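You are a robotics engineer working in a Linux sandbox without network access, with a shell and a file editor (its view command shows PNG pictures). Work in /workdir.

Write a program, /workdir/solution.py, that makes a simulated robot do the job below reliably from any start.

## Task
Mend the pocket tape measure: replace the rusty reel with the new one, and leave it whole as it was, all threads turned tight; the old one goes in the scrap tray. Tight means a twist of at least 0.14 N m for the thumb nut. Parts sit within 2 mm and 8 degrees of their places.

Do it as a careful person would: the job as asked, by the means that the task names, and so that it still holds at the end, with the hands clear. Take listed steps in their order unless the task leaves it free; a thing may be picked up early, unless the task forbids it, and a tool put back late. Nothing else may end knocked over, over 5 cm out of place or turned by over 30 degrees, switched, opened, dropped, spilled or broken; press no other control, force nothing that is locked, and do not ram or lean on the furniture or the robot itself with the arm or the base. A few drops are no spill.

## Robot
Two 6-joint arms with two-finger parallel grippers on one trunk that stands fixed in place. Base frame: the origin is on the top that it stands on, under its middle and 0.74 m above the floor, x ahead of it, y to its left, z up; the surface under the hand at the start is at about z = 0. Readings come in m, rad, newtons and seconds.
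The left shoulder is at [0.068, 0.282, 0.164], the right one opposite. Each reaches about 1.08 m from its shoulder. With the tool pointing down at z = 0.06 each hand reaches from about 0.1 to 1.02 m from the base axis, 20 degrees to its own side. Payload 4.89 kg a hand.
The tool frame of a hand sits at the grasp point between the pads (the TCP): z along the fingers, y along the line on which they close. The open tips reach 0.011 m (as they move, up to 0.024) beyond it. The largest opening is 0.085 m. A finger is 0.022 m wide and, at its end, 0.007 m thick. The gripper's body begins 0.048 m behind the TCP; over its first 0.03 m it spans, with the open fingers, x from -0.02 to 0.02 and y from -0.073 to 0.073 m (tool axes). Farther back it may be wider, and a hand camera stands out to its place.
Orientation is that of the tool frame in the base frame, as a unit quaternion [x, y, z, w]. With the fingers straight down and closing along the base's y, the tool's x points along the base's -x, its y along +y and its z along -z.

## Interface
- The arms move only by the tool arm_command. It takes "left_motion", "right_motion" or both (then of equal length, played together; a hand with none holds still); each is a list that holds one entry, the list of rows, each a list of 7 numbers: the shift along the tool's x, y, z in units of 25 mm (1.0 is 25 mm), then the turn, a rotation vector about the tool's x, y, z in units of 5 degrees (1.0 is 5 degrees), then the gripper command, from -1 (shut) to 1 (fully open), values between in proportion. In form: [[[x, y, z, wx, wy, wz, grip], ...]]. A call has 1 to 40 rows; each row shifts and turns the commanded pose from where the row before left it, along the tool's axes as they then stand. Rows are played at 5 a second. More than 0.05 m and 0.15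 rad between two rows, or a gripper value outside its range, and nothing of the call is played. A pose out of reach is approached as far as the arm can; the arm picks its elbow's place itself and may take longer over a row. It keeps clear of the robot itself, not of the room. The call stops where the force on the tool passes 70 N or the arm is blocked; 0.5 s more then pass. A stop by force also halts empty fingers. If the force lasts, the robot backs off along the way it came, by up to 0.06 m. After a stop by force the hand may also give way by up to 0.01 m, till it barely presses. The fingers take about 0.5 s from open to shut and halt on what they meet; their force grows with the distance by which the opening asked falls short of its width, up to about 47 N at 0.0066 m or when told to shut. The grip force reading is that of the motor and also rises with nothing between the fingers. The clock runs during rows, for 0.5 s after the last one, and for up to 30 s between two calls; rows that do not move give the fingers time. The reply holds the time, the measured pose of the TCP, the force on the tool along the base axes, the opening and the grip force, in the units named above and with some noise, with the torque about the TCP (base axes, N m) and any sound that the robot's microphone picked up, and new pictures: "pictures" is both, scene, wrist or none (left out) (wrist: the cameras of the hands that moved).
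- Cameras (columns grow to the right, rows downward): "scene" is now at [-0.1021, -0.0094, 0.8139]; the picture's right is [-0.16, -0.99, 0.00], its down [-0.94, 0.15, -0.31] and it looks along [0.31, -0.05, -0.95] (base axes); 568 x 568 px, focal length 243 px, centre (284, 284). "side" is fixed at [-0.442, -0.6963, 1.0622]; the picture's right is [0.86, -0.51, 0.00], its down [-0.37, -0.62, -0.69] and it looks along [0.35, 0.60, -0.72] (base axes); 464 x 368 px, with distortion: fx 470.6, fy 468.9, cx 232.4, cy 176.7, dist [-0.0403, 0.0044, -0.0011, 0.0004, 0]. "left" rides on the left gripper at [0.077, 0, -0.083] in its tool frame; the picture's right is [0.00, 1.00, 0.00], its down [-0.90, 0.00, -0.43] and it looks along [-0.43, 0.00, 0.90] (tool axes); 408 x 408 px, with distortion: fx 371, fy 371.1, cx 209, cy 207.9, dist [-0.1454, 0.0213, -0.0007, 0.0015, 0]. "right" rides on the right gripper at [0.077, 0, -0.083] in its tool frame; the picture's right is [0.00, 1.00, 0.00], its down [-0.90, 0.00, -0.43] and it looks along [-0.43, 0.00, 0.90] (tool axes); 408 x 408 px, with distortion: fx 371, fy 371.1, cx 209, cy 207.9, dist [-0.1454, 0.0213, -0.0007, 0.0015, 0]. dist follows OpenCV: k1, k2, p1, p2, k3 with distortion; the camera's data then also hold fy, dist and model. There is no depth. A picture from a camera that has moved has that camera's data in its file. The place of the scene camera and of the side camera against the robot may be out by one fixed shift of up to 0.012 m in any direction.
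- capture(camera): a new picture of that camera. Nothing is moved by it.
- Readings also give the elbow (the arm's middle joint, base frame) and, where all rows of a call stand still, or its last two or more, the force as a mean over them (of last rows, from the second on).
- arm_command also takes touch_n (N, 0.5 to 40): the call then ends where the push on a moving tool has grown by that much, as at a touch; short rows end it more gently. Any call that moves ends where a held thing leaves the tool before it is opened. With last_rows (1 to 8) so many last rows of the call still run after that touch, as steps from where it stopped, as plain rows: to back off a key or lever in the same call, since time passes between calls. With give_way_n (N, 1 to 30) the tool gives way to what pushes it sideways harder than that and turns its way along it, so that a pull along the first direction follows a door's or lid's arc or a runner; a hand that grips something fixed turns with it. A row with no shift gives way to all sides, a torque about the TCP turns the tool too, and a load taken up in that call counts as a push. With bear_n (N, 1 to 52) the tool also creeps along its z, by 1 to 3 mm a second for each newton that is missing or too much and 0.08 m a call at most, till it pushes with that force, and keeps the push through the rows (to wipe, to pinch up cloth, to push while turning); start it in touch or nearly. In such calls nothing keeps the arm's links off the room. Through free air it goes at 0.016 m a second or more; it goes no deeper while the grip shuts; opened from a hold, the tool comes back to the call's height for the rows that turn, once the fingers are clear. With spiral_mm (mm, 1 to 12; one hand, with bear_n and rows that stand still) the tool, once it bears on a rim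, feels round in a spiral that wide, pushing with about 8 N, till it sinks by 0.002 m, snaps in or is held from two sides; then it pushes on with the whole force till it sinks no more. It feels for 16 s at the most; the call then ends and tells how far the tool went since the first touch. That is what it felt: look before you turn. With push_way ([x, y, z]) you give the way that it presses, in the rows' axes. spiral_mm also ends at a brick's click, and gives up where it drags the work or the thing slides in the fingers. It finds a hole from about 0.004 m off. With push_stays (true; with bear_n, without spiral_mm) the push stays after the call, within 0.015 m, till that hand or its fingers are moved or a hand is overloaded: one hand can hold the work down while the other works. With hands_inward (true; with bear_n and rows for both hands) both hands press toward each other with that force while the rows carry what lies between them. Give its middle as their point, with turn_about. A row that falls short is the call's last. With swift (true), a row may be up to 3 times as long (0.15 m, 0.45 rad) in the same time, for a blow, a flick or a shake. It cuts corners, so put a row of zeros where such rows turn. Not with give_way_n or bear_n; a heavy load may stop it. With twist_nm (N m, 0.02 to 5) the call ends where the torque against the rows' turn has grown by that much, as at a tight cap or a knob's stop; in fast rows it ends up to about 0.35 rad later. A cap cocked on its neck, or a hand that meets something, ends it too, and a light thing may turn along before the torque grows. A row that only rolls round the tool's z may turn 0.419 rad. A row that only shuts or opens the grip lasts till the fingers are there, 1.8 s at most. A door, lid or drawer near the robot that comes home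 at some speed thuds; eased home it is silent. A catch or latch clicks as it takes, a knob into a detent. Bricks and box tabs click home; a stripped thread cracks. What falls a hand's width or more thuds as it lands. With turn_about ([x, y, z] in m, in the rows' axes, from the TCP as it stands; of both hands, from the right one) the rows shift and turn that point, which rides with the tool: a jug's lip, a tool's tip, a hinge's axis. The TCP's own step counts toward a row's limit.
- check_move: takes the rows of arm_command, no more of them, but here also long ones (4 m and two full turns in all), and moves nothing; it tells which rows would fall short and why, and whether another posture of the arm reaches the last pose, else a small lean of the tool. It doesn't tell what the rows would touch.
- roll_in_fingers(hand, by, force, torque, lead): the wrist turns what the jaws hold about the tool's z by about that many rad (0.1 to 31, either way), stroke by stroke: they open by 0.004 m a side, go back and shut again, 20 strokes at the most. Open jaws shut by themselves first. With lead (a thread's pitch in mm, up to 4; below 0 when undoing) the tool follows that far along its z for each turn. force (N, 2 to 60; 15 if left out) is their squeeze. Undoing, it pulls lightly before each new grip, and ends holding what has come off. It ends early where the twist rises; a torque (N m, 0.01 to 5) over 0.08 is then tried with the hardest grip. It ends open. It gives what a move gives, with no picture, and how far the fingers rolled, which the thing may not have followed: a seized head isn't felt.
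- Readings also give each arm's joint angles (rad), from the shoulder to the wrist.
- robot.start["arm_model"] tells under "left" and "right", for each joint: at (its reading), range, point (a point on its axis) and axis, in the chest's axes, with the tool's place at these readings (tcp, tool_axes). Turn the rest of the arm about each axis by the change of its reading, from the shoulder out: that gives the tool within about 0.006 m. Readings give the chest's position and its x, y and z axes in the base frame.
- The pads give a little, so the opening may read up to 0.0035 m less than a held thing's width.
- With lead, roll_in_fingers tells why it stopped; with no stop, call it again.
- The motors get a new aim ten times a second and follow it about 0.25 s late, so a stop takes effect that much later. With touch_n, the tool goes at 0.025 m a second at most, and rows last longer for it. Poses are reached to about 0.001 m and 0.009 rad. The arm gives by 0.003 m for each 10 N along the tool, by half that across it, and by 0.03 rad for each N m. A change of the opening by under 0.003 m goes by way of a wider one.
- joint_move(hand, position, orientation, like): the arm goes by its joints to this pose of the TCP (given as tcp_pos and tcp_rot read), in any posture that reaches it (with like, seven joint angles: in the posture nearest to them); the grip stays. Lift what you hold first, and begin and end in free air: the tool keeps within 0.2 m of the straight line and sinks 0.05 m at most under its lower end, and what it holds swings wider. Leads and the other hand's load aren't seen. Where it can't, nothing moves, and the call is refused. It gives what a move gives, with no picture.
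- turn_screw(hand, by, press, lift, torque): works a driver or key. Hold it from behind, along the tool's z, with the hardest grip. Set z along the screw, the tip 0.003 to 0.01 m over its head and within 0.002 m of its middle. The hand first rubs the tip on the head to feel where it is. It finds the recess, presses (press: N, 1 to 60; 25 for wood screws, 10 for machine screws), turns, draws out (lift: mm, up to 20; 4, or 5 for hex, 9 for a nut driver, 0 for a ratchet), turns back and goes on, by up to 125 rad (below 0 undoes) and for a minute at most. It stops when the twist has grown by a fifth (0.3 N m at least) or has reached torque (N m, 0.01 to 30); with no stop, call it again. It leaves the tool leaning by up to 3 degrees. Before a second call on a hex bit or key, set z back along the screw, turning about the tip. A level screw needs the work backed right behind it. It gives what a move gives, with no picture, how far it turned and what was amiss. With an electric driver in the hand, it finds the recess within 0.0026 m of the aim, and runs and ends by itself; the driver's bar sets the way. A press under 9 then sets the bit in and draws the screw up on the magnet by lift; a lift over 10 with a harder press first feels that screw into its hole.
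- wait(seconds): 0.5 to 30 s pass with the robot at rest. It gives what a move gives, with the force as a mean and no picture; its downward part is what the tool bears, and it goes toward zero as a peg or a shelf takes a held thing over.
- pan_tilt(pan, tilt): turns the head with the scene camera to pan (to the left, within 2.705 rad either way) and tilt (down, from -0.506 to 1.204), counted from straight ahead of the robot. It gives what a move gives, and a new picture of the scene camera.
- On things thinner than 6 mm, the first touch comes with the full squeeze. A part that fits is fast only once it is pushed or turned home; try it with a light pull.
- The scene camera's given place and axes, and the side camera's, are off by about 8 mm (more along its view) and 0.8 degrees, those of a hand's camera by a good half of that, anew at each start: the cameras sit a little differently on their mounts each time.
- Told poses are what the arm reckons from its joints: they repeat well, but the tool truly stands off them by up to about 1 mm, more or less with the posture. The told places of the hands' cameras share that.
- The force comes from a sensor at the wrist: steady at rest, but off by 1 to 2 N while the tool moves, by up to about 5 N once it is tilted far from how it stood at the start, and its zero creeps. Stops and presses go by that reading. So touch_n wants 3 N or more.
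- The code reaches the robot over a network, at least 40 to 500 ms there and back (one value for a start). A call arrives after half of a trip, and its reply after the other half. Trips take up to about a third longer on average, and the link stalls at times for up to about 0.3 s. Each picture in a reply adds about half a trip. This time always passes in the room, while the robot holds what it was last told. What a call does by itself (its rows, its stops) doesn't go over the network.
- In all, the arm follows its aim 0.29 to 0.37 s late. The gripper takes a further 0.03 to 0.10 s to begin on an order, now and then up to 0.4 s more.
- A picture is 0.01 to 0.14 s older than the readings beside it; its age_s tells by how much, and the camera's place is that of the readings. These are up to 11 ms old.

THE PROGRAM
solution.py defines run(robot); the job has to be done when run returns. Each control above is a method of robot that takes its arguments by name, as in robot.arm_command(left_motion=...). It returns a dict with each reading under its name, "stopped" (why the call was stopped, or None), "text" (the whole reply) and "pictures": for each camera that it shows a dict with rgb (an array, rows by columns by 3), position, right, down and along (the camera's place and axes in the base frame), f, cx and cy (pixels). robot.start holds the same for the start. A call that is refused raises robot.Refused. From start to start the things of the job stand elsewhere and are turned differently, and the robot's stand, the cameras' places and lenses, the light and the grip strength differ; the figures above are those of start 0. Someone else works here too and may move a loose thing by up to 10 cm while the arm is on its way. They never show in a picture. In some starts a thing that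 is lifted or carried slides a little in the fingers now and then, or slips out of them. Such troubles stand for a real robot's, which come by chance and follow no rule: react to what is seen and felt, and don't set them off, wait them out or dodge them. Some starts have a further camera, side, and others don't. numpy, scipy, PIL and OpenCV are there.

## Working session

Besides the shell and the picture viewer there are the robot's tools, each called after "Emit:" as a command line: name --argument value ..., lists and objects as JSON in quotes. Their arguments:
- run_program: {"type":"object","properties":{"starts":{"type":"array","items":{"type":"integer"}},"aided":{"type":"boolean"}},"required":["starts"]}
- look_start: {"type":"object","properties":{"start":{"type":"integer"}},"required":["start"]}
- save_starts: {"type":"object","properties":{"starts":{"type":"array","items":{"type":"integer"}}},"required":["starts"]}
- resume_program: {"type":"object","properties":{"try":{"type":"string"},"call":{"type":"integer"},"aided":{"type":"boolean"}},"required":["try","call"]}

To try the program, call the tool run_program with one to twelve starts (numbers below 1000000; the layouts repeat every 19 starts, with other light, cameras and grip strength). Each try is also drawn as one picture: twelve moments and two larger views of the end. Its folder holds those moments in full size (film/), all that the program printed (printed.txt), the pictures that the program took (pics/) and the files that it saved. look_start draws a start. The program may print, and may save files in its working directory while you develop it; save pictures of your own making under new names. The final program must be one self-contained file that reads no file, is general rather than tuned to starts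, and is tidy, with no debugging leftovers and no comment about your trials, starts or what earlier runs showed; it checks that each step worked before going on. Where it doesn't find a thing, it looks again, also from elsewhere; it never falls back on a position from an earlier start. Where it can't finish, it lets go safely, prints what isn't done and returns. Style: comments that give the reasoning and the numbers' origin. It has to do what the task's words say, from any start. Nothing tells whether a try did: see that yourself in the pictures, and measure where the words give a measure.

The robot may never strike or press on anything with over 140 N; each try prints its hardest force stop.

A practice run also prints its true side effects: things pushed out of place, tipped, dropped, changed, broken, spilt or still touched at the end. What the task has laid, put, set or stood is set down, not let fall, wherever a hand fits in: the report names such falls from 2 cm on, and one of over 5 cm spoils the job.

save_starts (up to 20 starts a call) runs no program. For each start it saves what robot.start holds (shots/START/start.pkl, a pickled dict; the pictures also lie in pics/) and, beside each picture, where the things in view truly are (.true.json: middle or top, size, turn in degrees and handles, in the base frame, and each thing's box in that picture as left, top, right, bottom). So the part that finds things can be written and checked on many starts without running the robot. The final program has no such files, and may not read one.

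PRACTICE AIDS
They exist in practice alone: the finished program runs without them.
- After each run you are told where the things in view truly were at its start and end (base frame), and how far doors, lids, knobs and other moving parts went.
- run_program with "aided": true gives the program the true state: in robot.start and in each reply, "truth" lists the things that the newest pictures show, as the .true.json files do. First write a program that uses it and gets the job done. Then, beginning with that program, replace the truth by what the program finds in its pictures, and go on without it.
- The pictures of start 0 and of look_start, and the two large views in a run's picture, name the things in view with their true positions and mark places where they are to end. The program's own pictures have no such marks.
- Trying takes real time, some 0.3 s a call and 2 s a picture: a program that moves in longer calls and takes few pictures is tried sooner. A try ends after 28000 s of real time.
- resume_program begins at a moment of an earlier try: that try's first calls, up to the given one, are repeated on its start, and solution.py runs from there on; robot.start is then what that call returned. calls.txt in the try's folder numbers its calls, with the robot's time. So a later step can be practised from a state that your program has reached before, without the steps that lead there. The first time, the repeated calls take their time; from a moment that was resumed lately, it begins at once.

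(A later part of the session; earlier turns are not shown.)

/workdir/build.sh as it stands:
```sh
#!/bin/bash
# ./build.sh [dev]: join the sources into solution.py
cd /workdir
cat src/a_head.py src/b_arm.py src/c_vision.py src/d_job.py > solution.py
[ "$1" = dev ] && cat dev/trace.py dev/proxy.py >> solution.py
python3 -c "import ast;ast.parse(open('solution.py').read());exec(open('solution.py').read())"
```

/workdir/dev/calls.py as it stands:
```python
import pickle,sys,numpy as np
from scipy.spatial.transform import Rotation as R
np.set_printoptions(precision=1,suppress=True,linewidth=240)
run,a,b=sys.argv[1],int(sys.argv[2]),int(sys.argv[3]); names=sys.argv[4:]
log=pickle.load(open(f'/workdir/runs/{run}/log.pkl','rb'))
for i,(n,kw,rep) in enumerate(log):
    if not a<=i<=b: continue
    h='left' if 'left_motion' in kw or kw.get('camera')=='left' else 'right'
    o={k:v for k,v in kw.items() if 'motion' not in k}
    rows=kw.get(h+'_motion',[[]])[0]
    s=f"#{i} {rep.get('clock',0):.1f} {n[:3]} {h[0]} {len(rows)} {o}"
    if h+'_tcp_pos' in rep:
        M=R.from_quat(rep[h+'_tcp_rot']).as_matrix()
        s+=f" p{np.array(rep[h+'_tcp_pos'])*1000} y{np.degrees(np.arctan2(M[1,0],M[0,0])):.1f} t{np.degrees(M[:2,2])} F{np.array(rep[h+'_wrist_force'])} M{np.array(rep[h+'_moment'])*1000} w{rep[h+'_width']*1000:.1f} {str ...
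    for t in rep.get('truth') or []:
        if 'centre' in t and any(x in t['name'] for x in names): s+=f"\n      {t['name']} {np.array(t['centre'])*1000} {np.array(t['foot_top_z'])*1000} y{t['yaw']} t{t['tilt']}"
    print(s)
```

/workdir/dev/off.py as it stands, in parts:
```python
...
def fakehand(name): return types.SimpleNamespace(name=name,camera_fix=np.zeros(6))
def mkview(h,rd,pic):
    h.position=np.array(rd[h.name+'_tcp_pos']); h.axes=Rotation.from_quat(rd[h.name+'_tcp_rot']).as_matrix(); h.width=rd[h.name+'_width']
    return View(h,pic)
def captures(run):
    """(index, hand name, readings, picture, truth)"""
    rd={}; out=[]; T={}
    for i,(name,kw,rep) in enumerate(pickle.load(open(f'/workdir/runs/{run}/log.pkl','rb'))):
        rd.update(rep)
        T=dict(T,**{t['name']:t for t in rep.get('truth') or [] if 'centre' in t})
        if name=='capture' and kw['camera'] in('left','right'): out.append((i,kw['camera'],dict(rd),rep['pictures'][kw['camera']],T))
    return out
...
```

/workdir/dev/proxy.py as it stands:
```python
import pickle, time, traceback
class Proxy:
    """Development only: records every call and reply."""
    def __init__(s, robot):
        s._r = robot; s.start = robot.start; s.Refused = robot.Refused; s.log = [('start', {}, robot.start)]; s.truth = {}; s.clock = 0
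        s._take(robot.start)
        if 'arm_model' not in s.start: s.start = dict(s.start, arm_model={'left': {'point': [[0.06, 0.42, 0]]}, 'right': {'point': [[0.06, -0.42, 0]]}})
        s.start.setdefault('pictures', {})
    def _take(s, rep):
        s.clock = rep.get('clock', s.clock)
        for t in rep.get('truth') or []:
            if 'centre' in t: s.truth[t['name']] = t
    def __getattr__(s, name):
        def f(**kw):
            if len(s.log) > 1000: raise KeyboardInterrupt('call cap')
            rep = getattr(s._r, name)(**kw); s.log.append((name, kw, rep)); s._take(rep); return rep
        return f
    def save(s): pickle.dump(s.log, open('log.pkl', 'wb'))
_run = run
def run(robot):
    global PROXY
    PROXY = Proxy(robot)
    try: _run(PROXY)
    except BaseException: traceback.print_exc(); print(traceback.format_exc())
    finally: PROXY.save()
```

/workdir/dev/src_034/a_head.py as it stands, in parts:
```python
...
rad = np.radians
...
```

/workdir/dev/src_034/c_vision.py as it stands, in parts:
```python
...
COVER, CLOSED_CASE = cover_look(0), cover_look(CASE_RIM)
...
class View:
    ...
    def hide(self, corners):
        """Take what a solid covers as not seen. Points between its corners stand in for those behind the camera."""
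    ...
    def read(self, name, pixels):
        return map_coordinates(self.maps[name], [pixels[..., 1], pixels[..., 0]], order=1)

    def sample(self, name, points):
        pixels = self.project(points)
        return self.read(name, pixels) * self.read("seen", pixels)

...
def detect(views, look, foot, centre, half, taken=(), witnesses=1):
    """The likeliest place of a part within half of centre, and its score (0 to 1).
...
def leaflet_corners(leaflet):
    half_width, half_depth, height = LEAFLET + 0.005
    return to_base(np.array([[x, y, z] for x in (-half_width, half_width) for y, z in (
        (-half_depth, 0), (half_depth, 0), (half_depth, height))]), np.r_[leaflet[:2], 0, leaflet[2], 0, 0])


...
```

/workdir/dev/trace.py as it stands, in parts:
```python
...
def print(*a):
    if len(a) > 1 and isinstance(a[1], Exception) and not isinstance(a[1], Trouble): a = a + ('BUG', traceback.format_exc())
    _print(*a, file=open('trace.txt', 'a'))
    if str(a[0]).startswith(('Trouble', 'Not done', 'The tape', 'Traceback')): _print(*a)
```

Emit:
run_program --starts '[93,94,96,97,98,99,100,101,102,103,104,105]'

```text
start 93: the program ran to its end; ended at 1132 s after 652 calls; force stops 0; side effects: none; picture: runs/034_start93/film.png
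truly, at the start (base frame, m): tape measure case middle [0.118, -0.012, 0.017], turned -111.0 degrees; new reel middle [0.097, 0.128, 0.013], turned -93.0 degrees; tape measure cover middle [0.118, -0.012, 0.018], turned -111.0 degrees; thumb nut middle [0.119, -0.011, 0.031], turned -111.0 degrees; scrap tray top [0.064, -0.2, 0.004], turned -81.0 degrees; pocket tape measure leaflet middle [0.425, 0.093, 0.133], turned -74.0 degrees
truly, at the end (base frame, m): tape measure case middle [0.118, -0.011, 0.017], turned -112.0 degrees; new reel middle [0.113, -0.016, 0.012], turned -111.0 degrees; tape measure cover middle [0.118, -0.011, 0.018], turned -112.0 degrees; thumb nut middle [0.119, -0.01, 0.031], turned -178.0 degrees; rusty reel middle [0.069, -0.193, 0.013], turned 98.0 degrees; scrap tray top [0.064, -0.2, 0.004], turned -81.0 degrees; pocket tape measure leaflet middle [0.425, 0.093, 0.133], turned -74.0 degrees; scrap tray middle [0.064, -0.2, 0.013], turned -81.0 degrees
Trouble: the right hand lost its load at [ 0.241 -0.072]
Trouble: the rusty reel slipped out
Trouble: the left hand lost its load at [ 0.142 -0.054]
Trouble: the left hand lost its load at [ 0.182 -0.188]
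The tape measure is mended.

start 94: the program ran to its end; ended at 911 s after 500 calls; force stops 0; side effects: none; picture: runs/034_start94/film.png
truly, at the start (base frame, m): tape measure case middle [0.104, 0.068, 0.017], turned -104.0 degrees; new reel middle [0.192, 0.042, 0.009], turned -80.0 degrees; tape measure cover middle [0.104, 0.068, 0.018], turned -104.0 degrees; thumb nut middle [0.104, 0.07, 0.031], turned -104.0 degrees; scrap tray top [0.167, -0.123, 0.004], turned -95.0 degrees; pocket tape measure leaflet middle [0.429, 0.009, 0.133], turned -102.0 degrees
truly, at the end (base frame, m): tape measure case middle [0.104, 0.068, 0.017], turned -104.0 degrees; new reel middle [0.099, 0.063, 0.012], turned -105.0 degrees; tape measure cover middle [0.104, 0.068, 0.018], turned -104.0 degrees; thumb nut middle [0.104, 0.069, 0.031], turned -126.0 degrees; rusty reel middle [0.171, -0.126, 0.013], turned -42.0 degrees; scrap tray top [0.167, -0.124, 0.004], turned -95.0 degrees; pocket tape measure leaflet middle [0.429, 0.009, 0.133], turned -102.0 degrees; refill tray middle [0.07, 0.237, 0.006], turned -122.0 degrees
Trouble: the cover slid in the fingers
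Trouble: the cover stuck 3 mm over its seat
The tape measure is mended.

start 96: the program ran to its end; ended at 645 s after 367 calls; force stops 0; side effects: none; picture: runs/034_start96/film.png
truly, at the start (base frame, m): tape measure case middle [0.13, 0.106, 0.017], turned -145.0 degrees; new reel middle [0.253, 0.226, 0.009], turned 102.0 degrees; tape measure cover middle [0.13, 0.106, 0.018], turned -145.0 degrees; thumb nut middle [0.131, 0.107, 0.031], turned -145.0 degrees; scrap tray top [0.156, -0.105, 0.004], turned -104.0 degrees; pocket tape measure leaflet middle [0.414, 0.06, 0.133], turned -94.0 degrees; blue tray middle [0.213, 0.883, 0.015], turned -90.0 degrees
truly, at the end (base frame, m): tape measure case middle [0.132, 0.11, 0.017], turned -142.0 degrees; new reel middle [0.124, 0.109, 0.012], turned -143.0 degrees; tape measure cover middle [0.132, 0.11, 0.018], turned -142.0 degrees; thumb nut middle [0.133, 0.111, 0.031], turned 15.0 degrees; rusty reel middle [0.161, -0.109, 0.013], turned -59.0 degrees; scrap tray top [0.156, -0.105, 0.004], turned -104.0 degrees; scrap tray middle [0.156, -0.105, 0.013], turned -104.0 degrees; pocket tape measure leaflet middle [0.414, 0.06, 0.133], turned -94.0 degrees
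The tape measure is mended.

start 97: the program ran to its end; ended at 452 s after 265 calls; force stops 0; side effects: none; picture: runs/034_start97/film.png
truly, at the start (base frame, m): tape measure case middle [0.167, -0.08, 0.017], turned -92.0 degrees; new reel middle [0.064, 0.273, 0.013], turned -45.0 degrees; tape measure cover middle [0.167, -0.08, 0.018], turned -92.0 degrees; thumb nut middle [0.167, -0.078, 0.031], turned -92.0 degrees; scrap tray top [0.03, -0.173, 0.004], turned -100.0 degrees; pocket tape measure leaflet middle [0.383, 0.049, 0.133], turned -91.0 degrees
truly, at the end (base frame, m): tape measure case middle [0.2, 0.02, 0.017], turned -36.0 degrees; new reel middle [0.203, 0.013, 0.012], turned -36.0 degrees; tape measure cover middle [0.2, 0.02, 0.018], turned -37.0 degrees; thumb nut middle [0.199, 0.02, 0.037], turned -96.0 degrees; rusty reel middle [0.043, -0.167, 0.013], turned -28.0 degrees; scrap tray top [0.03, -0.173, 0.004], turned -100.0 degrees; pocket tape measure leaflet middle [0.383, 0.049, 0.133], turned -91.0 degrees; scrap tray middle [0.03, -0.173, 0.013], turned -100.0 degrees
Trouble: the fingers did not get down to the cover
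Trouble: the thumb nut stuck 1 mm over its seat
Trouble: the thumb nut did not come to rest where it should
Trouble: the thumb nut did not come to rest where it should
Trouble: the thumb nut did not come to rest where it should
Trouble: the thumb nut did not come to rest where it should
Trouble: the thumb nut did not come to rest where it should
Trouble: the thumb nut did not come to rest where it should
Not done: the tape measure is not screwed shut; the nut is not tight; the tape measure may not lie as it lay

start 98: the program ran to its end; ended at 56 s after 34 calls; force stops 0; side effects: none; picture: runs/034_start98/film.png
truly, at the start (base frame, m): tape measure case middle [0.125, -0.03, 0.017], turned 42.0 degrees; new reel middle [0.024, -0.107, 0.009], turned 67.0 degrees; tape measure cover middle [0.125, -0.03, 0.018], turned 42.0 degrees; thumb nut middle [0.124, -0.031, 0.031], turned 42.0 degrees; scrap tray top [0.028, 0.182, 0.004], turned 64.0 degrees
truly, at the end (base frame, m): tape measure case middle [0.125, -0.03, 0.017], turned 42.0 degrees; new reel middle [0.024, -0.107, 0.009], turned 67.0 degrees; tape measure cover middle [0.125, -0.03, 0.018], turned 42.0 degrees; thumb nut middle [0.124, -0.031, 0.031], turned 42.0 degrees; rusty reel middle [0.131, -0.028, 0.012], turned 42.0 degrees; scrap tray top [0.028, 0.182, 0.004], turned 64.0 degrees; refill tray middle [0.054, -0.269, 0.006], turned 100.0 degrees
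Trouble: the right hand did not arrive (out of reach)
Trouble: the right hand did not arrive (out of reach)
Trouble: the right hand did not arrive (out of reach)
Trouble: the right hand did not arrive (out of reach)
Trouble: the right hand did not arrive (out of reach)
Trouble: the right hand did not arrive (out of reach)
Not done: the rusty reel is not in the scrap tray; the new reel is not in; the tape measure is not screwed shut; the nut is not tight; the tape measure may not lie as it lay

start 99: the program ran to its end; ended at 741 s after 457 calls; force stops 0; side effects: none; picture: runs/034_start99/film.png
truly, at the start (base frame, m): tape measure case middle [0.199, 0.024, 0.017], turned -74.0 degrees; new reel middle [0.234, 0.156, 0.009], turned -34.0 degrees; tape measure cover middle [0.199, 0.024, 0.018], turned -74.0 degrees; thumb nut middle [0.198, 0.025, 0.031], turned -74.0 degrees; scrap tray top [0.068, -0.188, 0.004], turned -103.0 degrees; pocket tape measure leaflet middle [0.411, 0.066, 0.133], turned -87.0 degrees
truly, at the end (base frame, m): tape measure case middle [0.205, 0.024, 0.017], turned -76.0 degrees; new reel middle [0.204, 0.017, 0.012], turned -77.0 degrees; tape measure cover middle [0.205, 0.024, 0.018], turned -75.0 degrees; thumb nut middle [0.205, 0.025, 0.031], turned 85.0 degrees; rusty reel middle [0.07, -0.194, 0.013], turned -53.0 degrees; scrap tray top [0.068, -0.188, 0.004], turned -103.0 degrees; pocket tape measure leaflet middle [0.411, 0.066, 0.133], turned -87.0 degrees; refill tray middle [0.096, 0.255, 0.006], turned -109.0 degrees
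The tape measure is mended.

start 100: the program ran to its end; ended at 842 s after 415 calls; force stops 0; side effects: none; picture: runs/034_start100/film.png
truly, at the start (base frame, m): new reel middle [0.206, 0.123, 0.009], turned -30.0 degrees; tape measure cover middle [0.136, 0.026, 0.018], turned -75.0 degrees; thumb nut middle [0.136, 0.027, 0.031], turned -75.0 degrees; scrap tray top [0.108, -0.17, 0.004], turned -80.0 degrees; pocket tape measure leaflet middle [0.406, 0.002, 0.133], turned -101.0 degrees
truly, at the end (base frame, m): tape measure case middle [0.137, 0.025, 0.017], turned -76.0 degrees; new reel middle [0.135, 0.018, 0.012], turned -75.0 degrees; tape measure cover middle [0.137, 0.025, 0.018], turned -76.0 degrees; thumb nut middle [0.136, 0.026, 0.031], turned -53.0 degrees; rusty reel middle [0.114, -0.161, 0.013], turned 78.0 degrees; scrap tray top [0.108, -0.17, 0.004], turned -80.0 degrees; pocket tape measure leaflet middle [0.406, 0.002, 0.133], turned -101.0 degrees; scrap tray middle [0.108, -0.17, 0.013], turned -80.0 degrees
The tape measure is mended.

start 101: the program ran to its end; ended at 854 s after 429 calls; force stops 0; side effects: none; picture: runs/034_start101/film.png
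truly, at the start (base frame, m): tape measure case middle [0.24, 0.034, 0.017], turned -69.0 degrees; new reel middle [0.225, 0.133, 0.009], turned 30.0 degrees; tape measure cover middle [0.24, 0.034, 0.018], turned -69.0 degrees; thumb nut middle [0.239, 0.035, 0.031], turned -69.0 degrees; scrap tray top [0.091, -0.149, 0.004], turned -116.0 degrees; pocket tape measure leaflet middle [0.427, 0.079, 0.133], turned -97.0 degrees
truly, at the end (base frame, m): tape measure case middle [0.252, 0.044, 0.017], turned -74.0 degrees; new reel middle [0.25, 0.037, 0.012], turned -72.0 degrees; tape measure cover middle [0.252, 0.044, 0.018], turned -73.0 degrees; thumb nut middle [0.251, 0.045, 0.031], turned 59.0 degrees; rusty reel middle [0.097, -0.147, 0.013], turned 19.0 degrees; scrap tray top [0.091, -0.149, 0.004], turned -116.0 degrees; scrap tray middle [0.091, -0.149, 0.013], turned -116.0 degrees; pocket tape measure leaflet middle [0.427, 0.079, 0.133], turned -97.0 degrees
The tape measure is mended.

start 102: the program ran to its end; ended at 745 s after 425 calls; force stops 0; side effects: none; picture: runs/034_start102/film.png
truly, at the start (base frame, m): tape measure case middle [0.05, 0.126, 0.017], turned -85.0 degrees; new reel middle [0.172, 0.068, 0.009], turned -151.0 degrees; tape measure cover middle [0.05, 0.126, 0.018], turned -85.0 degrees; thumb nut middle [0.05, 0.127, 0.031], turned -85.0 degrees; rusty reel middle [0.048, 0.119, 0.012], turned -85.0 degrees; scrap tray top [0.114, -0.127, 0.004], turned -104.0 degrees; pocket tape measure leaflet middle [0.372, 0.12, 0.133], turned -89.0 degrees
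truly, at the end (base frame, m): tape measure case middle [0.06, 0.123, 0.017], turned -86.0 degrees; new reel middle [0.057, 0.116, 0.012], turned -85.0 degrees; tape measure cover middle [0.06, 0.122, 0.018], turned -85.0 degrees; thumb nut middle [0.06, 0.124, 0.031], turned 95.0 degrees; rusty reel middle [0.123, -0.127, 0.013], turned 66.0 degrees; scrap tray top [0.114, -0.127, 0.004], turned -104.0 degrees; pocket tape measure leaflet middle [0.372, 0.12, 0.133], turned -89.0 degrees; refill tray middle [0.045, 0.284, 0.006], turned -77.0 degrees
The tape measure is mended.

start 103: the program ran to its end; ended at 886 s after 532 calls; force stops 0; side effects: none; picture: runs/034_start103/film.png
truly, at the start (base frame, m): tape measure case middle [0.251, 0.077, 0.017], turned -92.0 degrees; new reel middle [0.088, 0.265, 0.013], turned -102.0 degrees; tape measure cover middle [0.251, 0.077, 0.018], turned -92.0 degrees; thumb nut middle [0.251, 0.078, 0.031], turned -92.0 degrees; rusty reel middle [0.248, 0.07, 0.012], turned -92.0 degrees; scrap tray top [0.132, 0.01, 0.004], turned 92.0 degrees; pocket tape measure leaflet middle [0.426, -0.053, 0.133], turned -89.0 degrees; scrap tray middle [0.132, 0.01, 0.013], turned 92.0 degrees; refill tray middle [0.116, 0.244, 0.006], turned -108.0 degrees
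truly, at the end (base frame, m): tape measure case middle [0.251, 0.078, 0.017], turned -93.0 degrees; new reel middle [0.247, 0.072, 0.012], turned -94.0 degrees; tape measure cover middle [0.25, 0.078, 0.018], turned -93.0 degrees; thumb nut middle [0.251, 0.08, 0.031], turned 92.0 degrees; rusty reel middle [0.131, -0.001, 0.013], turned -84.0 degrees; scrap tray top [0.132, 0.01, 0.004], turned 92.0 degrees; pocket tape measure leaflet middle [0.426, -0.053, 0.133], turned -89.0 degrees; scrap tray middle [0.132, 0.01, 0.013], turned 92.0 degrees
Trouble: the fingers did not get down to the new reel
Trouble: the fingers did not get down to the new reel
Trouble: the right hand lost its load at [0.216 0.114]
The tape measure is mended.

start 104: the program ran to its end; ended at 567 s after 356 calls; force stops 0; side effects: none; picture: runs/034_start104/film.png
truly, at the start (base frame, m): tape measure case middle [0.185, -0.008, 0.017], turned -136.0 degrees; new reel middle [0.235, 0.107, 0.009], turned -138.0 degrees; tape measure cover middle [0.185, -0.008, 0.018], turned -136.0 degrees; thumb nut middle [0.186, -0.008, 0.031], turned -136.0 degrees; scrap tray top [0.177, -0.176, 0.004], turned -64.0 degrees; pocket tape measure leaflet middle [0.436, 0.001, 0.133], turned -93.0 degrees
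truly, at the end (base frame, m): tape measure case middle [0.186, -0.001, 0.017], turned -136.0 degrees; new reel middle [0.179, -0.003, 0.012], turned -135.0 degrees; tape measure cover middle [0.186, -0.001, 0.018], turned -136.0 degrees; thumb nut middle [0.187, 0.0, 0.031], turned 111.0 degrees; rusty reel middle [0.176, -0.182, 0.013], turned -87.0 degrees; scrap tray top [0.177, -0.176, 0.004], turned -64.0 degrees; pocket tape measure leaflet middle [0.436, 0.001, 0.133], turned -93.0 degrees; scrap tray middle [0.177, -0.176, 0.013], turned -64.0 degrees
The tape measure is mended.

start 105: the program ran to its end; ended at 636 s after 360 calls; force stops 0; side effects: none; picture: runs/034_start105/film.png
truly, at the start (base frame, m): tape measure case middle [0.146, 0.025, 0.017], turned -122.0 degrees; new reel middle [0.246, -0.016, 0.009], turned -144.0 degrees; tape measure cover middle [0.146, 0.025, 0.018], turned -122.0 degrees; thumb nut middle [0.146, 0.026, 0.031], turned -122.0 degrees; scrap tray top [0.078, -0.17, 0.004], turned -120.0 degrees; pocket tape measure leaflet middle [0.419, 0.063, 0.133], turned -86.0 degrees
truly, at the end (base frame, m): tape measure case middle [0.156, 0.022, 0.017], turned -123.0 degrees; new reel middle [0.15, 0.019, 0.012], turned -122.0 degrees; tape measure cover middle [0.156, 0.022, 0.018], turned -123.0 degrees; thumb nut middle [0.157, 0.023, 0.031], turned 125.0 degrees; rusty reel middle [0.079, -0.175, 0.013], turned -74.0 degrees; scrap tray top [0.078, -0.17, 0.004], turned -120.0 degrees; pocket tape measure leaflet middle [0.419, 0.063, 0.133], turned -86.0 degrees; scrap tray middle [0.078, -0.17, 0.013], turned -120.0 degrees
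The tape measure is mended.
```

```bash
cd /workdir; ls runs/034_start98 runs/034_start98/pics; cut -c1-260 runs/034_start98/calls.txt; echo; tail -50 runs/034_start97/calls.txt | cut -c1-220
```

```text
runs/034_start98:
calls.txt
film
film.png
pics
printed.txt
solution.py

runs/034_start98/pics:
000_left.json
000_left.png
000_right.json
000_right.png
000_scene.json
000_scene.png
000_side.json
000_side.png
006_right.json
006_right.png
009_right.json
009_right.png
011_right.json
011_right.png
014_right.json
014_right.png
017_right.json
017_right.png
019_right.json
019_right.png
1 1.1 s arm_command
2 2.2 s arm_command
3 9.4 s arm_command
4 12.7 s arm_command
5 12.8 s capture
6 15.2 s arm_command
7 15.3 s capture
8 18.7 s arm_command
9 18.8 s capture
10 21.4 s arm_command
11 21.8 s capture
12 30.6 s arm_command
13 30.7 s capture
14 33.7 s arm_command
15 33.8 s capture
16 36.1 s arm_command
17 37.1 s arm_command
18 38.0 s arm_command
19 39.0 s arm_command
20 40.0 s arm_command
21 40.9 s arm_command
22 41.9 s arm_command
23 42.8 s arm_command
24 43.7 s arm_command
25 44.7 s arm_command
26 45.6 s arm_command
27 46.5 s arm_command
28 47.5 s arm_command
29 48.6 s arm_command
30 49.6 s arm_command
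31 50.6 s arm_command
32 51.6 s arm_command
33 52.5 s arm_command
34 56.2 s arm_command

216 371.2 s capture
217 373.4 s arm_command
218 375.1 s arm_command
219 375.2 s capture
220 376.6 s arm_command
221 377.9 s arm_command
222 379.1 s arm_command
223 387.4 s arm_command
224 395.7 s arm_command
225 404.0 s arm_command
226 404.9 s arm_command
227 406.2 s arm_command
228 408.1 s arm_command
229 408.2 s capture
230 409.6 s arm_command
231 410.9 s arm_command
232 412.0 s arm_command
233 413.6 s arm_command
234 413.6 s capture
235 415.0 s arm_command
236 416.3 s arm_command
237 417.4 s arm_command
238 419.0 s arm_command
239 419.0 s capture
240 420.4 s arm_command
241 421.8 s arm_command
242 422.8 s arm_command
243 424.4 s arm_command
244 424.5 s capture
245 426.0 s arm_command
246 427.4 s arm_command
247 428.5 s arm_command
248 430.1 s arm_command
249 430.1 s capture
250 431.7 s arm_command
251 433.0 s arm_command
252 434.1 s arm_command
253 435.7 s arm_command
254 435.8 s capture
255 437.4 s arm_command
256 438.7 s arm_command
257 439.8 s arm_command
258 441.4 s arm_command
259 441.4 s capture
260 443.1 s arm_command
261 444.4 s arm_command
262 445.7 s arm_command
263 446.8 s arm_command
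264 447.6 s arm_command
265 452.0 s arm_command
```

View /workdir/runs/034_start98/film.png

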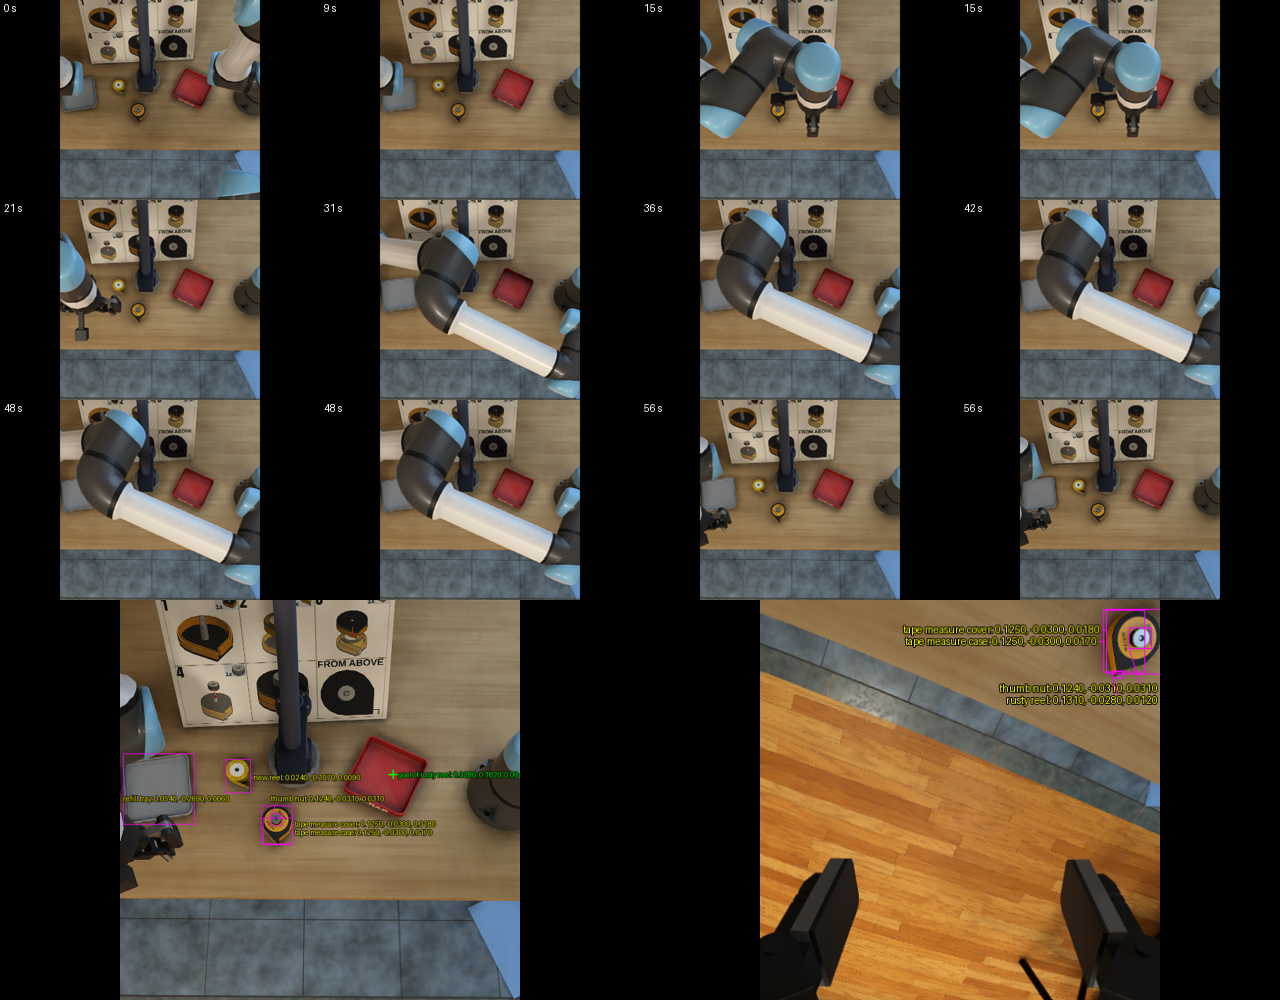

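```bash
cd /workdir; ./build.sh dev
```

```text
(no output)
```

Emit:
run_program --starts '[97,98]'

```text
start 97: the program ran to its end; ended at 625 s after 389 calls; force stops 0; side effects: none; picture: runs/035_start97/film.png
truly, at the start (base frame, m): tape measure case middle [0.167, -0.08, 0.017], turned -92.0 degrees; new reel middle [0.064, 0.273, 0.013], turned -45.0 degrees; tape measure cover middle [0.167, -0.08, 0.018], turned -92.0 degrees; thumb nut middle [0.167, -0.078, 0.031], turned -92.0 degrees; scrap tray top [0.03, -0.173, 0.004], turned -100.0 degrees; pocket tape measure leaflet middle [0.383, 0.049, 0.133], turned -91.0 degrees
truly, at the end (base frame, m): tape measure case middle [0.176, -0.076, 0.017], turned -92.0 degrees; new reel middle [0.172, -0.082, 0.012], turned -92.0 degrees; tape measure cover middle [0.176, -0.076, 0.018], turned -92.0 degrees; thumb nut middle [0.176, -0.074, 0.031], turned 111.0 degrees; rusty reel middle [0.042, -0.167, 0.013], turned -42.0 degrees; scrap tray top [0.03, -0.173, 0.004], turned -100.0 degrees; pocket tape measure leaflet middle [0.383, 0.049, 0.133], turned -91.0 degrees; scrap tray middle [0.03, -0.173, 0.013], turned -100.0 degrees
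The tape measure is mended.

start 98: the program ran to its end; ended at 55 s after 34 calls; force stops 0; side effects: none; picture: runs/035_start98/film.png
truly, at the start (base frame, m): tape measure case middle [0.125, -0.03, 0.017], turned 42.0 degrees; new reel middle [0.024, -0.107, 0.009], turned 67.0 degrees; tape measure cover middle [0.125, -0.03, 0.018], turned 42.0 degrees; thumb nut middle [0.124, -0.031, 0.031], turned 42.0 degrees; scrap tray top [0.028, 0.182, 0.004], turned 64.0 degrees
truly, at the end (base frame, m): tape measure case middle [0.125, -0.03, 0.017], turned 42.0 degrees; new reel middle [0.024, -0.107, 0.009], turned 67.0 degrees; tape measure cover middle [0.125, -0.03, 0.018], turned 42.0 degrees; thumb nut middle [0.124, -0.031, 0.031], turned 42.0 degrees; rusty reel middle [0.131, -0.028, 0.012], turned 42.0 degrees; scrap tray top [0.028, 0.182, 0.004], turned 64.0 degrees; refill tray middle [0.054, -0.269, 0.006], turned 100.0 degrees
Trouble: the right hand did not arrive (out of reach)
Trouble: the right hand did not arrive (out of reach)
Trouble: the right hand did not arrive (out of reach)
Trouble: the right hand did not arrive (out of reach)
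Trouble: the right hand did not arrive (out of reach)
Trouble: the right hand did not arrive (out of reach)
Not done: the rusty reel is not in the scrap tray; the new reel is not in; the tape measure is not screwed shut; the nut is not tight; the tape measure may not lie as it lay
```

View /workdir/runs/034_start97/film.png

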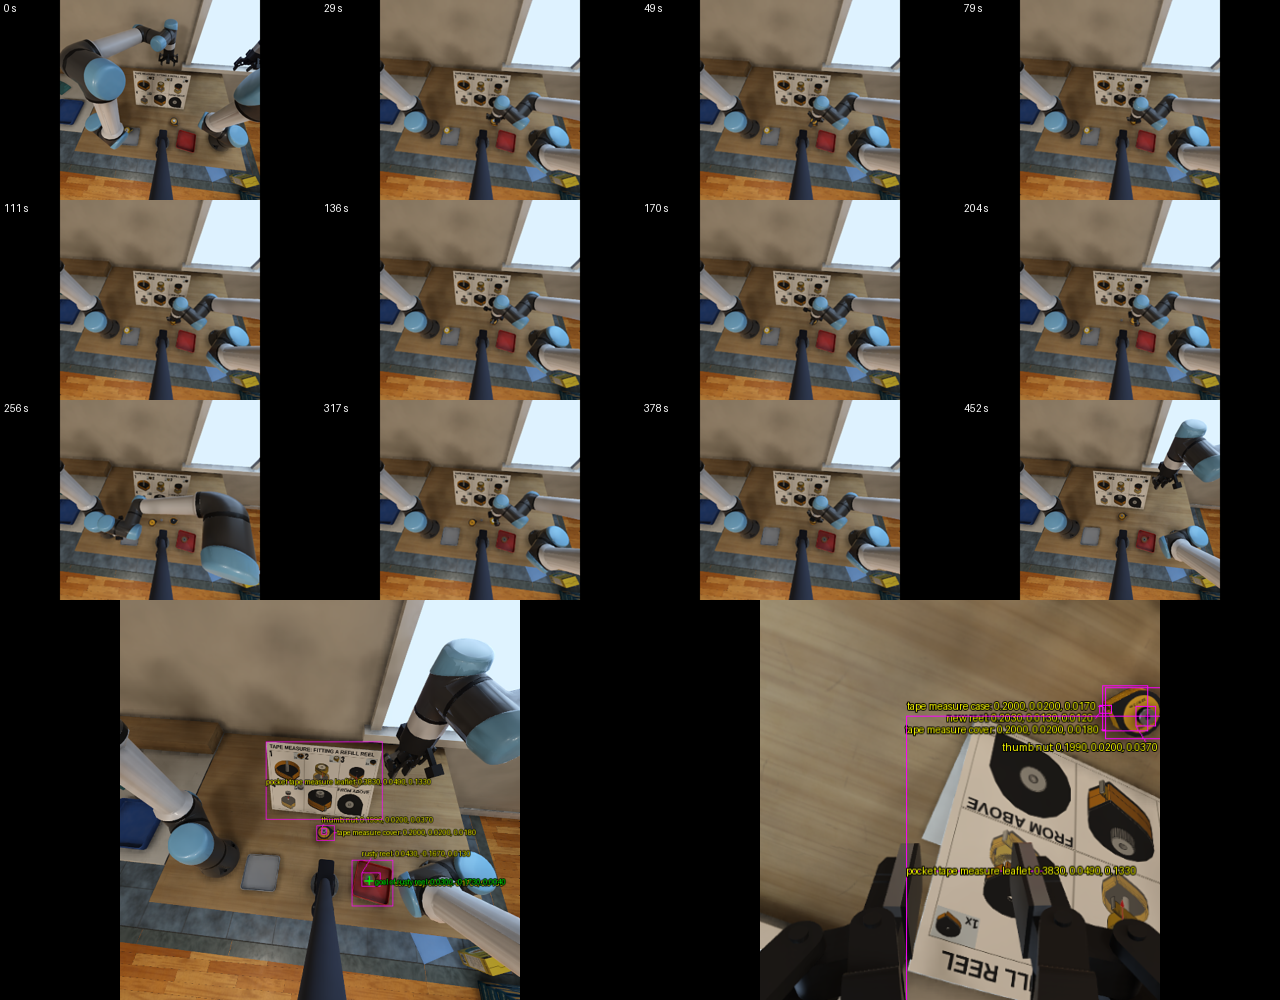

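```bash
cd /workdir; cut -c1-200 runs/035_start98/trace.txt; python3 dev/calls.py 035_start98 11 20 | cut -c1-220; ls runs/034_start97/pics/*.png | tail -14; python3 - <<'EOF'
import glob,cv2,numpy as np
fs=sorted(glob.glob('/workdir/runs/034_start97/pics/*.png'))
ims=[cv2.imread(f) for f in fs[-10:-4]]
ims+= [cv2.imread(f) for f in sorted(glob.glob('/workdir/runs/035_start98/pics/*right.png'))[1:]]
cv2.imwrite('/tmp/m.png',cv2.resize(np.vstack([np.hstack(ims[i:i+3]) for i in range(0,12,3)]),None,fx=.8,fy=.8))
EOF
```

```text
[21 #11] leaflet (-191.6 -22.1 0.0 y93.0) ['', '', '']
[29 #13] MISS tape measure CLOSED_CASE (298.5 418.7 0.0 y0.0) - 
[33 #15] MISS tape measure CLOSED_CASE (298.5 418.7 0.0 y0.0) - 
Trouble: the right hand did not arrive (out of reach)
Trouble: the right hand did not arrive (out of reach)
Trouble: the right hand did not arrive (out of reach)
Trouble: the right hand did not arrive (out of reach)
Trouble: the right hand did not arrive (out of reach)
Trouble: the right hand did not arrive (out of reach)
Not done: the rusty reel is not in the scrap tray; the new reel is not in; the tape measure is not screwed shut; the nut is not tight; the tape measure may not lie as it lay
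#11 0.0 cap r 0 {'camera': 'right'}
#12 29.9 arm r 15 {} p[296.6 418.6  74.2] y-0.3 t[-0.2 -0.1] F[-0.5  0.   0.1] M[-10. -60. -10.] w74.0 None
#13 0.0 cap r 0 {'camera': 'right'}
#14 33.0 arm r 11 {} p[297.8 418.8  74.1] y-70.3 t[0.  0.3] F[-0.4 -0.1 -0.2] M[  0. -50.  10.] w74.0 None
#15 0.0 cap r 0 {'camera': 'right'}
#16 35.4 arm r 11 {} p[263.3 390.3 161.7] y-115.1 t[ 0.2 -0. ] F[-0.1  0.6  0. ] M[-90.  10. -10.] w74.0 None
#17 36.3 arm r 5 {} p[263.5 390.3 161.4] y-115.0 t[ 0.2 -0. ] F[-0.2  0.3  0.2] M[-60. -30. -10.] w74.0 None
#18 37.3 arm r 5 {} p[263.4 390.3 161.4] y-115.0 t[ 0.2 -0. ] F[-0.2  0.2  0.4] M[-40. -10.   0.] w74.0 None
#19 38.2 arm r 4 {} p[263.4 390.3 161.4] y-115.0 t[ 0.2 -0. ] F[0.1 0.4 0.3] M[-70.  20.   0.] w74.0 None
#20 39.1 arm r 4 {} p[263.4 390.3 161.4] y-115.0 t[ 0.2 -0. ] F[0.  0.4 0.3] M[-70.   0.   0.] w74.0 None
runs/034_start97/pics/227_right.png
runs/034_start97/pics/232_right.png
runs/034_start97/pics/235_right.png
runs/034_start97/pics/245_right.png
runs/034_start97/pics/247_right.png
runs/034_start97/pics/251_right.png
runs/034_start97/pics/254_right.png
runs/034_start97/pics/266_right.png
runs/034_start97/pics/271_right.png
runs/034_start97/pics/276_right.png
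runs/034_start97/pics/281_right.png
runs/034_start97/pics/287_right.png
runs/034_start97/pics/292_right.png
runs/034_start97/pics/297_right.png
```

View /tmp/m.png

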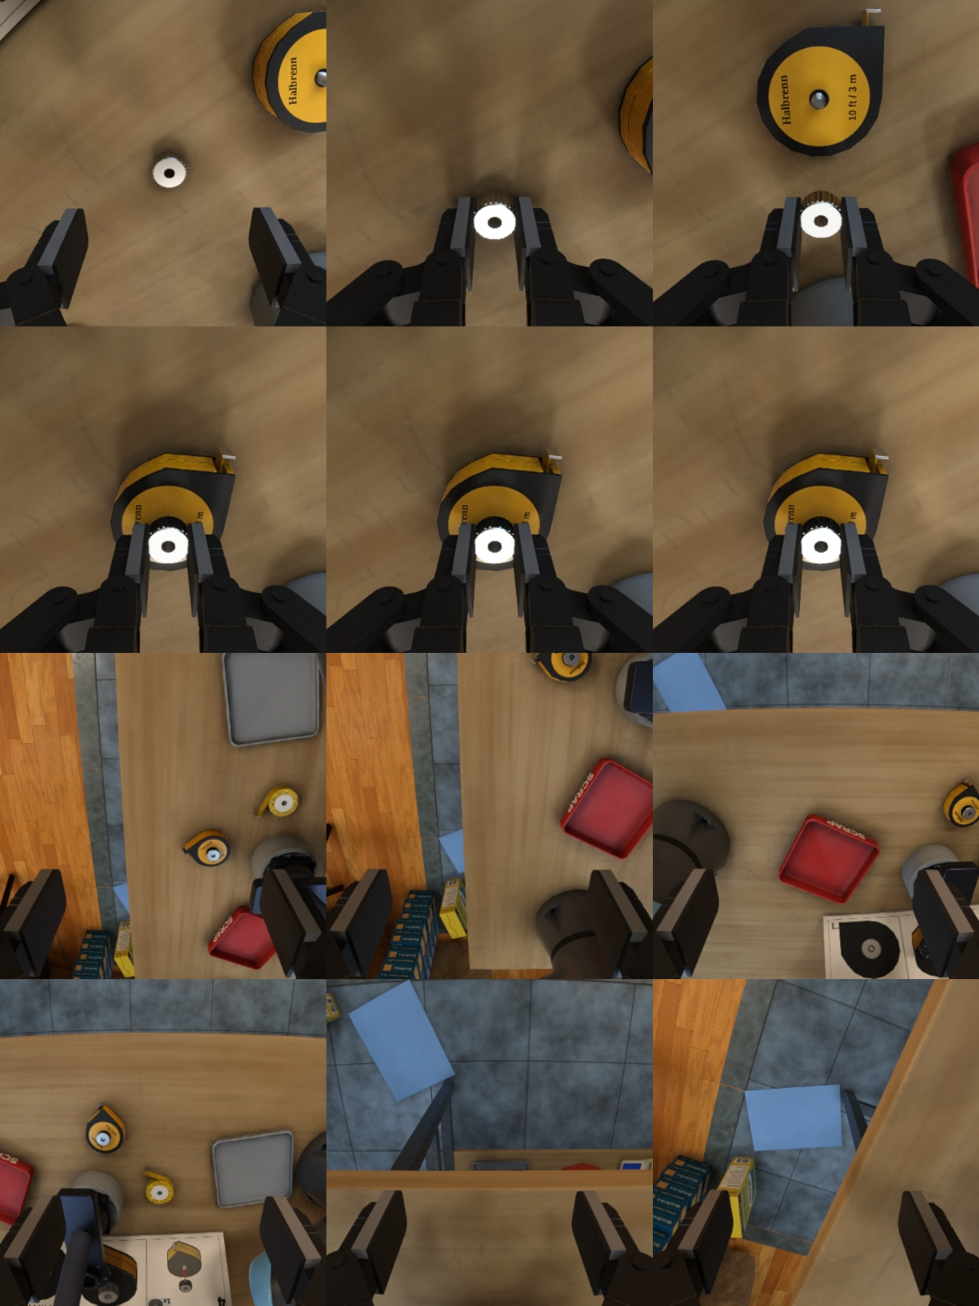

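```bash
cd /workdir; cat > /tmp/s98.py <<'EOF'
exec(open('/workdir/dev/off.py').read())
log=pickle.load(open('/workdir/runs/035_start98/log.pkl','rb'))
for i in (16,17,19,22,25): print(i,[l for l in log[i][2]['text'].split('\n') if 'reach' in l or 'joint angles' in l or 'elbow' in l])
h=fakehand('right'); views=[mkview(h,c[2],c[3]) for c in captures('035_start98')[:4]]
for v in views: v.hide(leaflet_corners(np.array([-.1916,-.0221,rad(93)])))
for xy in ((.2985,.4187),(.125,-.03)):
    print(xy,[ '%.2f/%.0f'%(detect([v],CLOSED_CASE,0,np.array(xy),0.012)[1],v.sample('seen',np.array([[*xy,.025]]))[0]) for v in views], detect(views,CLOSED_CASE,0,np.array(xy),0.012))
for w in (1,2): print(w,detect(views,CLOSED_CASE,0,np.array([.12,0]),0.42,(),w))
EOF
python3 /tmp/s98.py
```

```text
16 ['left_joint angles: [-2.269, -0.07, 0.0, 1.237, 1.164, 1.571, 0.002]', 'left_elbow: [0.084, 0.4019, 0.5878]', 'right_joint angles: [1.164, 0.902, 0.0, 0.73, 1.632, 1.573, 0.031]', 'right_elbow: [0.1851, -0.1111, 0.4271]', 'right hand out of reach, approached as far as the arm can: row 7 (row 7: the arm would meet the other arm; short by 0.01 m and 0.07 rad)']
17 ['left_joint angles: [-2.269, -0.07, 0.0, 1.237, 1.164, 1.571, 0.002]', 'left_elbow: [0.084, 0.4019, 0.5878]', 'right_joint angles: [1.164, 0.902, 0.0, 0.728, 1.63, 1.573, 0.03]', 'right_elbow: [0.1859, -0.1111, 0.4269]', 'right hand out of reach, approached as far as the arm can: row 1 (row 1: the arm would meet the other arm; short by 0.014 m and 0.105 rad)']
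19 ['left_joint angles: [-2.269, -0.07, 0.0, 1.237, 1.164, 1.571, 0.002]', 'left_elbow: [0.084, 0.4019, 0.5878]', 'right_joint angles: [1.164, 0.902, 0.0, 0.728, 1.63, 1.573, 0.03]', 'right_elbow: [0.1859, -0.1111, 0.4269]', 'right hand out of reach, approached as far as the arm can: row 1 (row 1: the arm would meet the other arm; short by 0.033 m and 0.035 rad)']
22 ['left_joint angles: [-2.269, -0.07, 0.0, 1.237, 1.164, 1.571, 0.002]', 'left_elbow: [0.084, 0.4019, 0.5878]', 'right_joint angles: [1.164, 0.902, 0.0, 0.728, 1.63, 1.573, 0.03]', 'right_elbow: [0.1859, -0.1111, 0.4269]', 'right hand out of reach, approached as far as the arm can: row 1 (row 1: the arm would meet the other arm; short by 0.033 m and 0.035 rad)']
25 ['left_joint angles: [-2.269, -0.07, 0.0, 1.237, 1.164, 1.571, 0.002]', 'left_elbow: [0.084, 0.4019, 0.5878]', 'right_joint angles: [1.164, 0.902, 0.0, 0.728, 1.63, 1.573, 0.03]', 'right_elbow: [0.1859, -0.1111, 0.4269]', 'right hand out of reach, approached as far as the arm can: row 1 (row 1: the arm would meet the other arm; short by 0.033 m and 0.035 rad)']
(0.2985, 0.4187) ['0.00/0', '0.51/1', '0.00/0', '0.00/0'] (array([0.3, 0.4, 0. , 0. , 0. , 0. ]), 0.5114372968673706)
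(0.125, -0.03) ['0.56/1', '0.36/1', '0.67/1', '0.77/1'] (array([ 0.1, -0. ,  0. ,  0. ,  0. ,  0. ]), 0.35759109258651733)
1 (array([0.3, 0.4, 0. , 0. , 0. , 0. ]), 0.36914747953414917)
2 (array([ 0.1, -0. ,  0. ,  0. ,  0. ,  0. ]), 0.35648059844970703)
```

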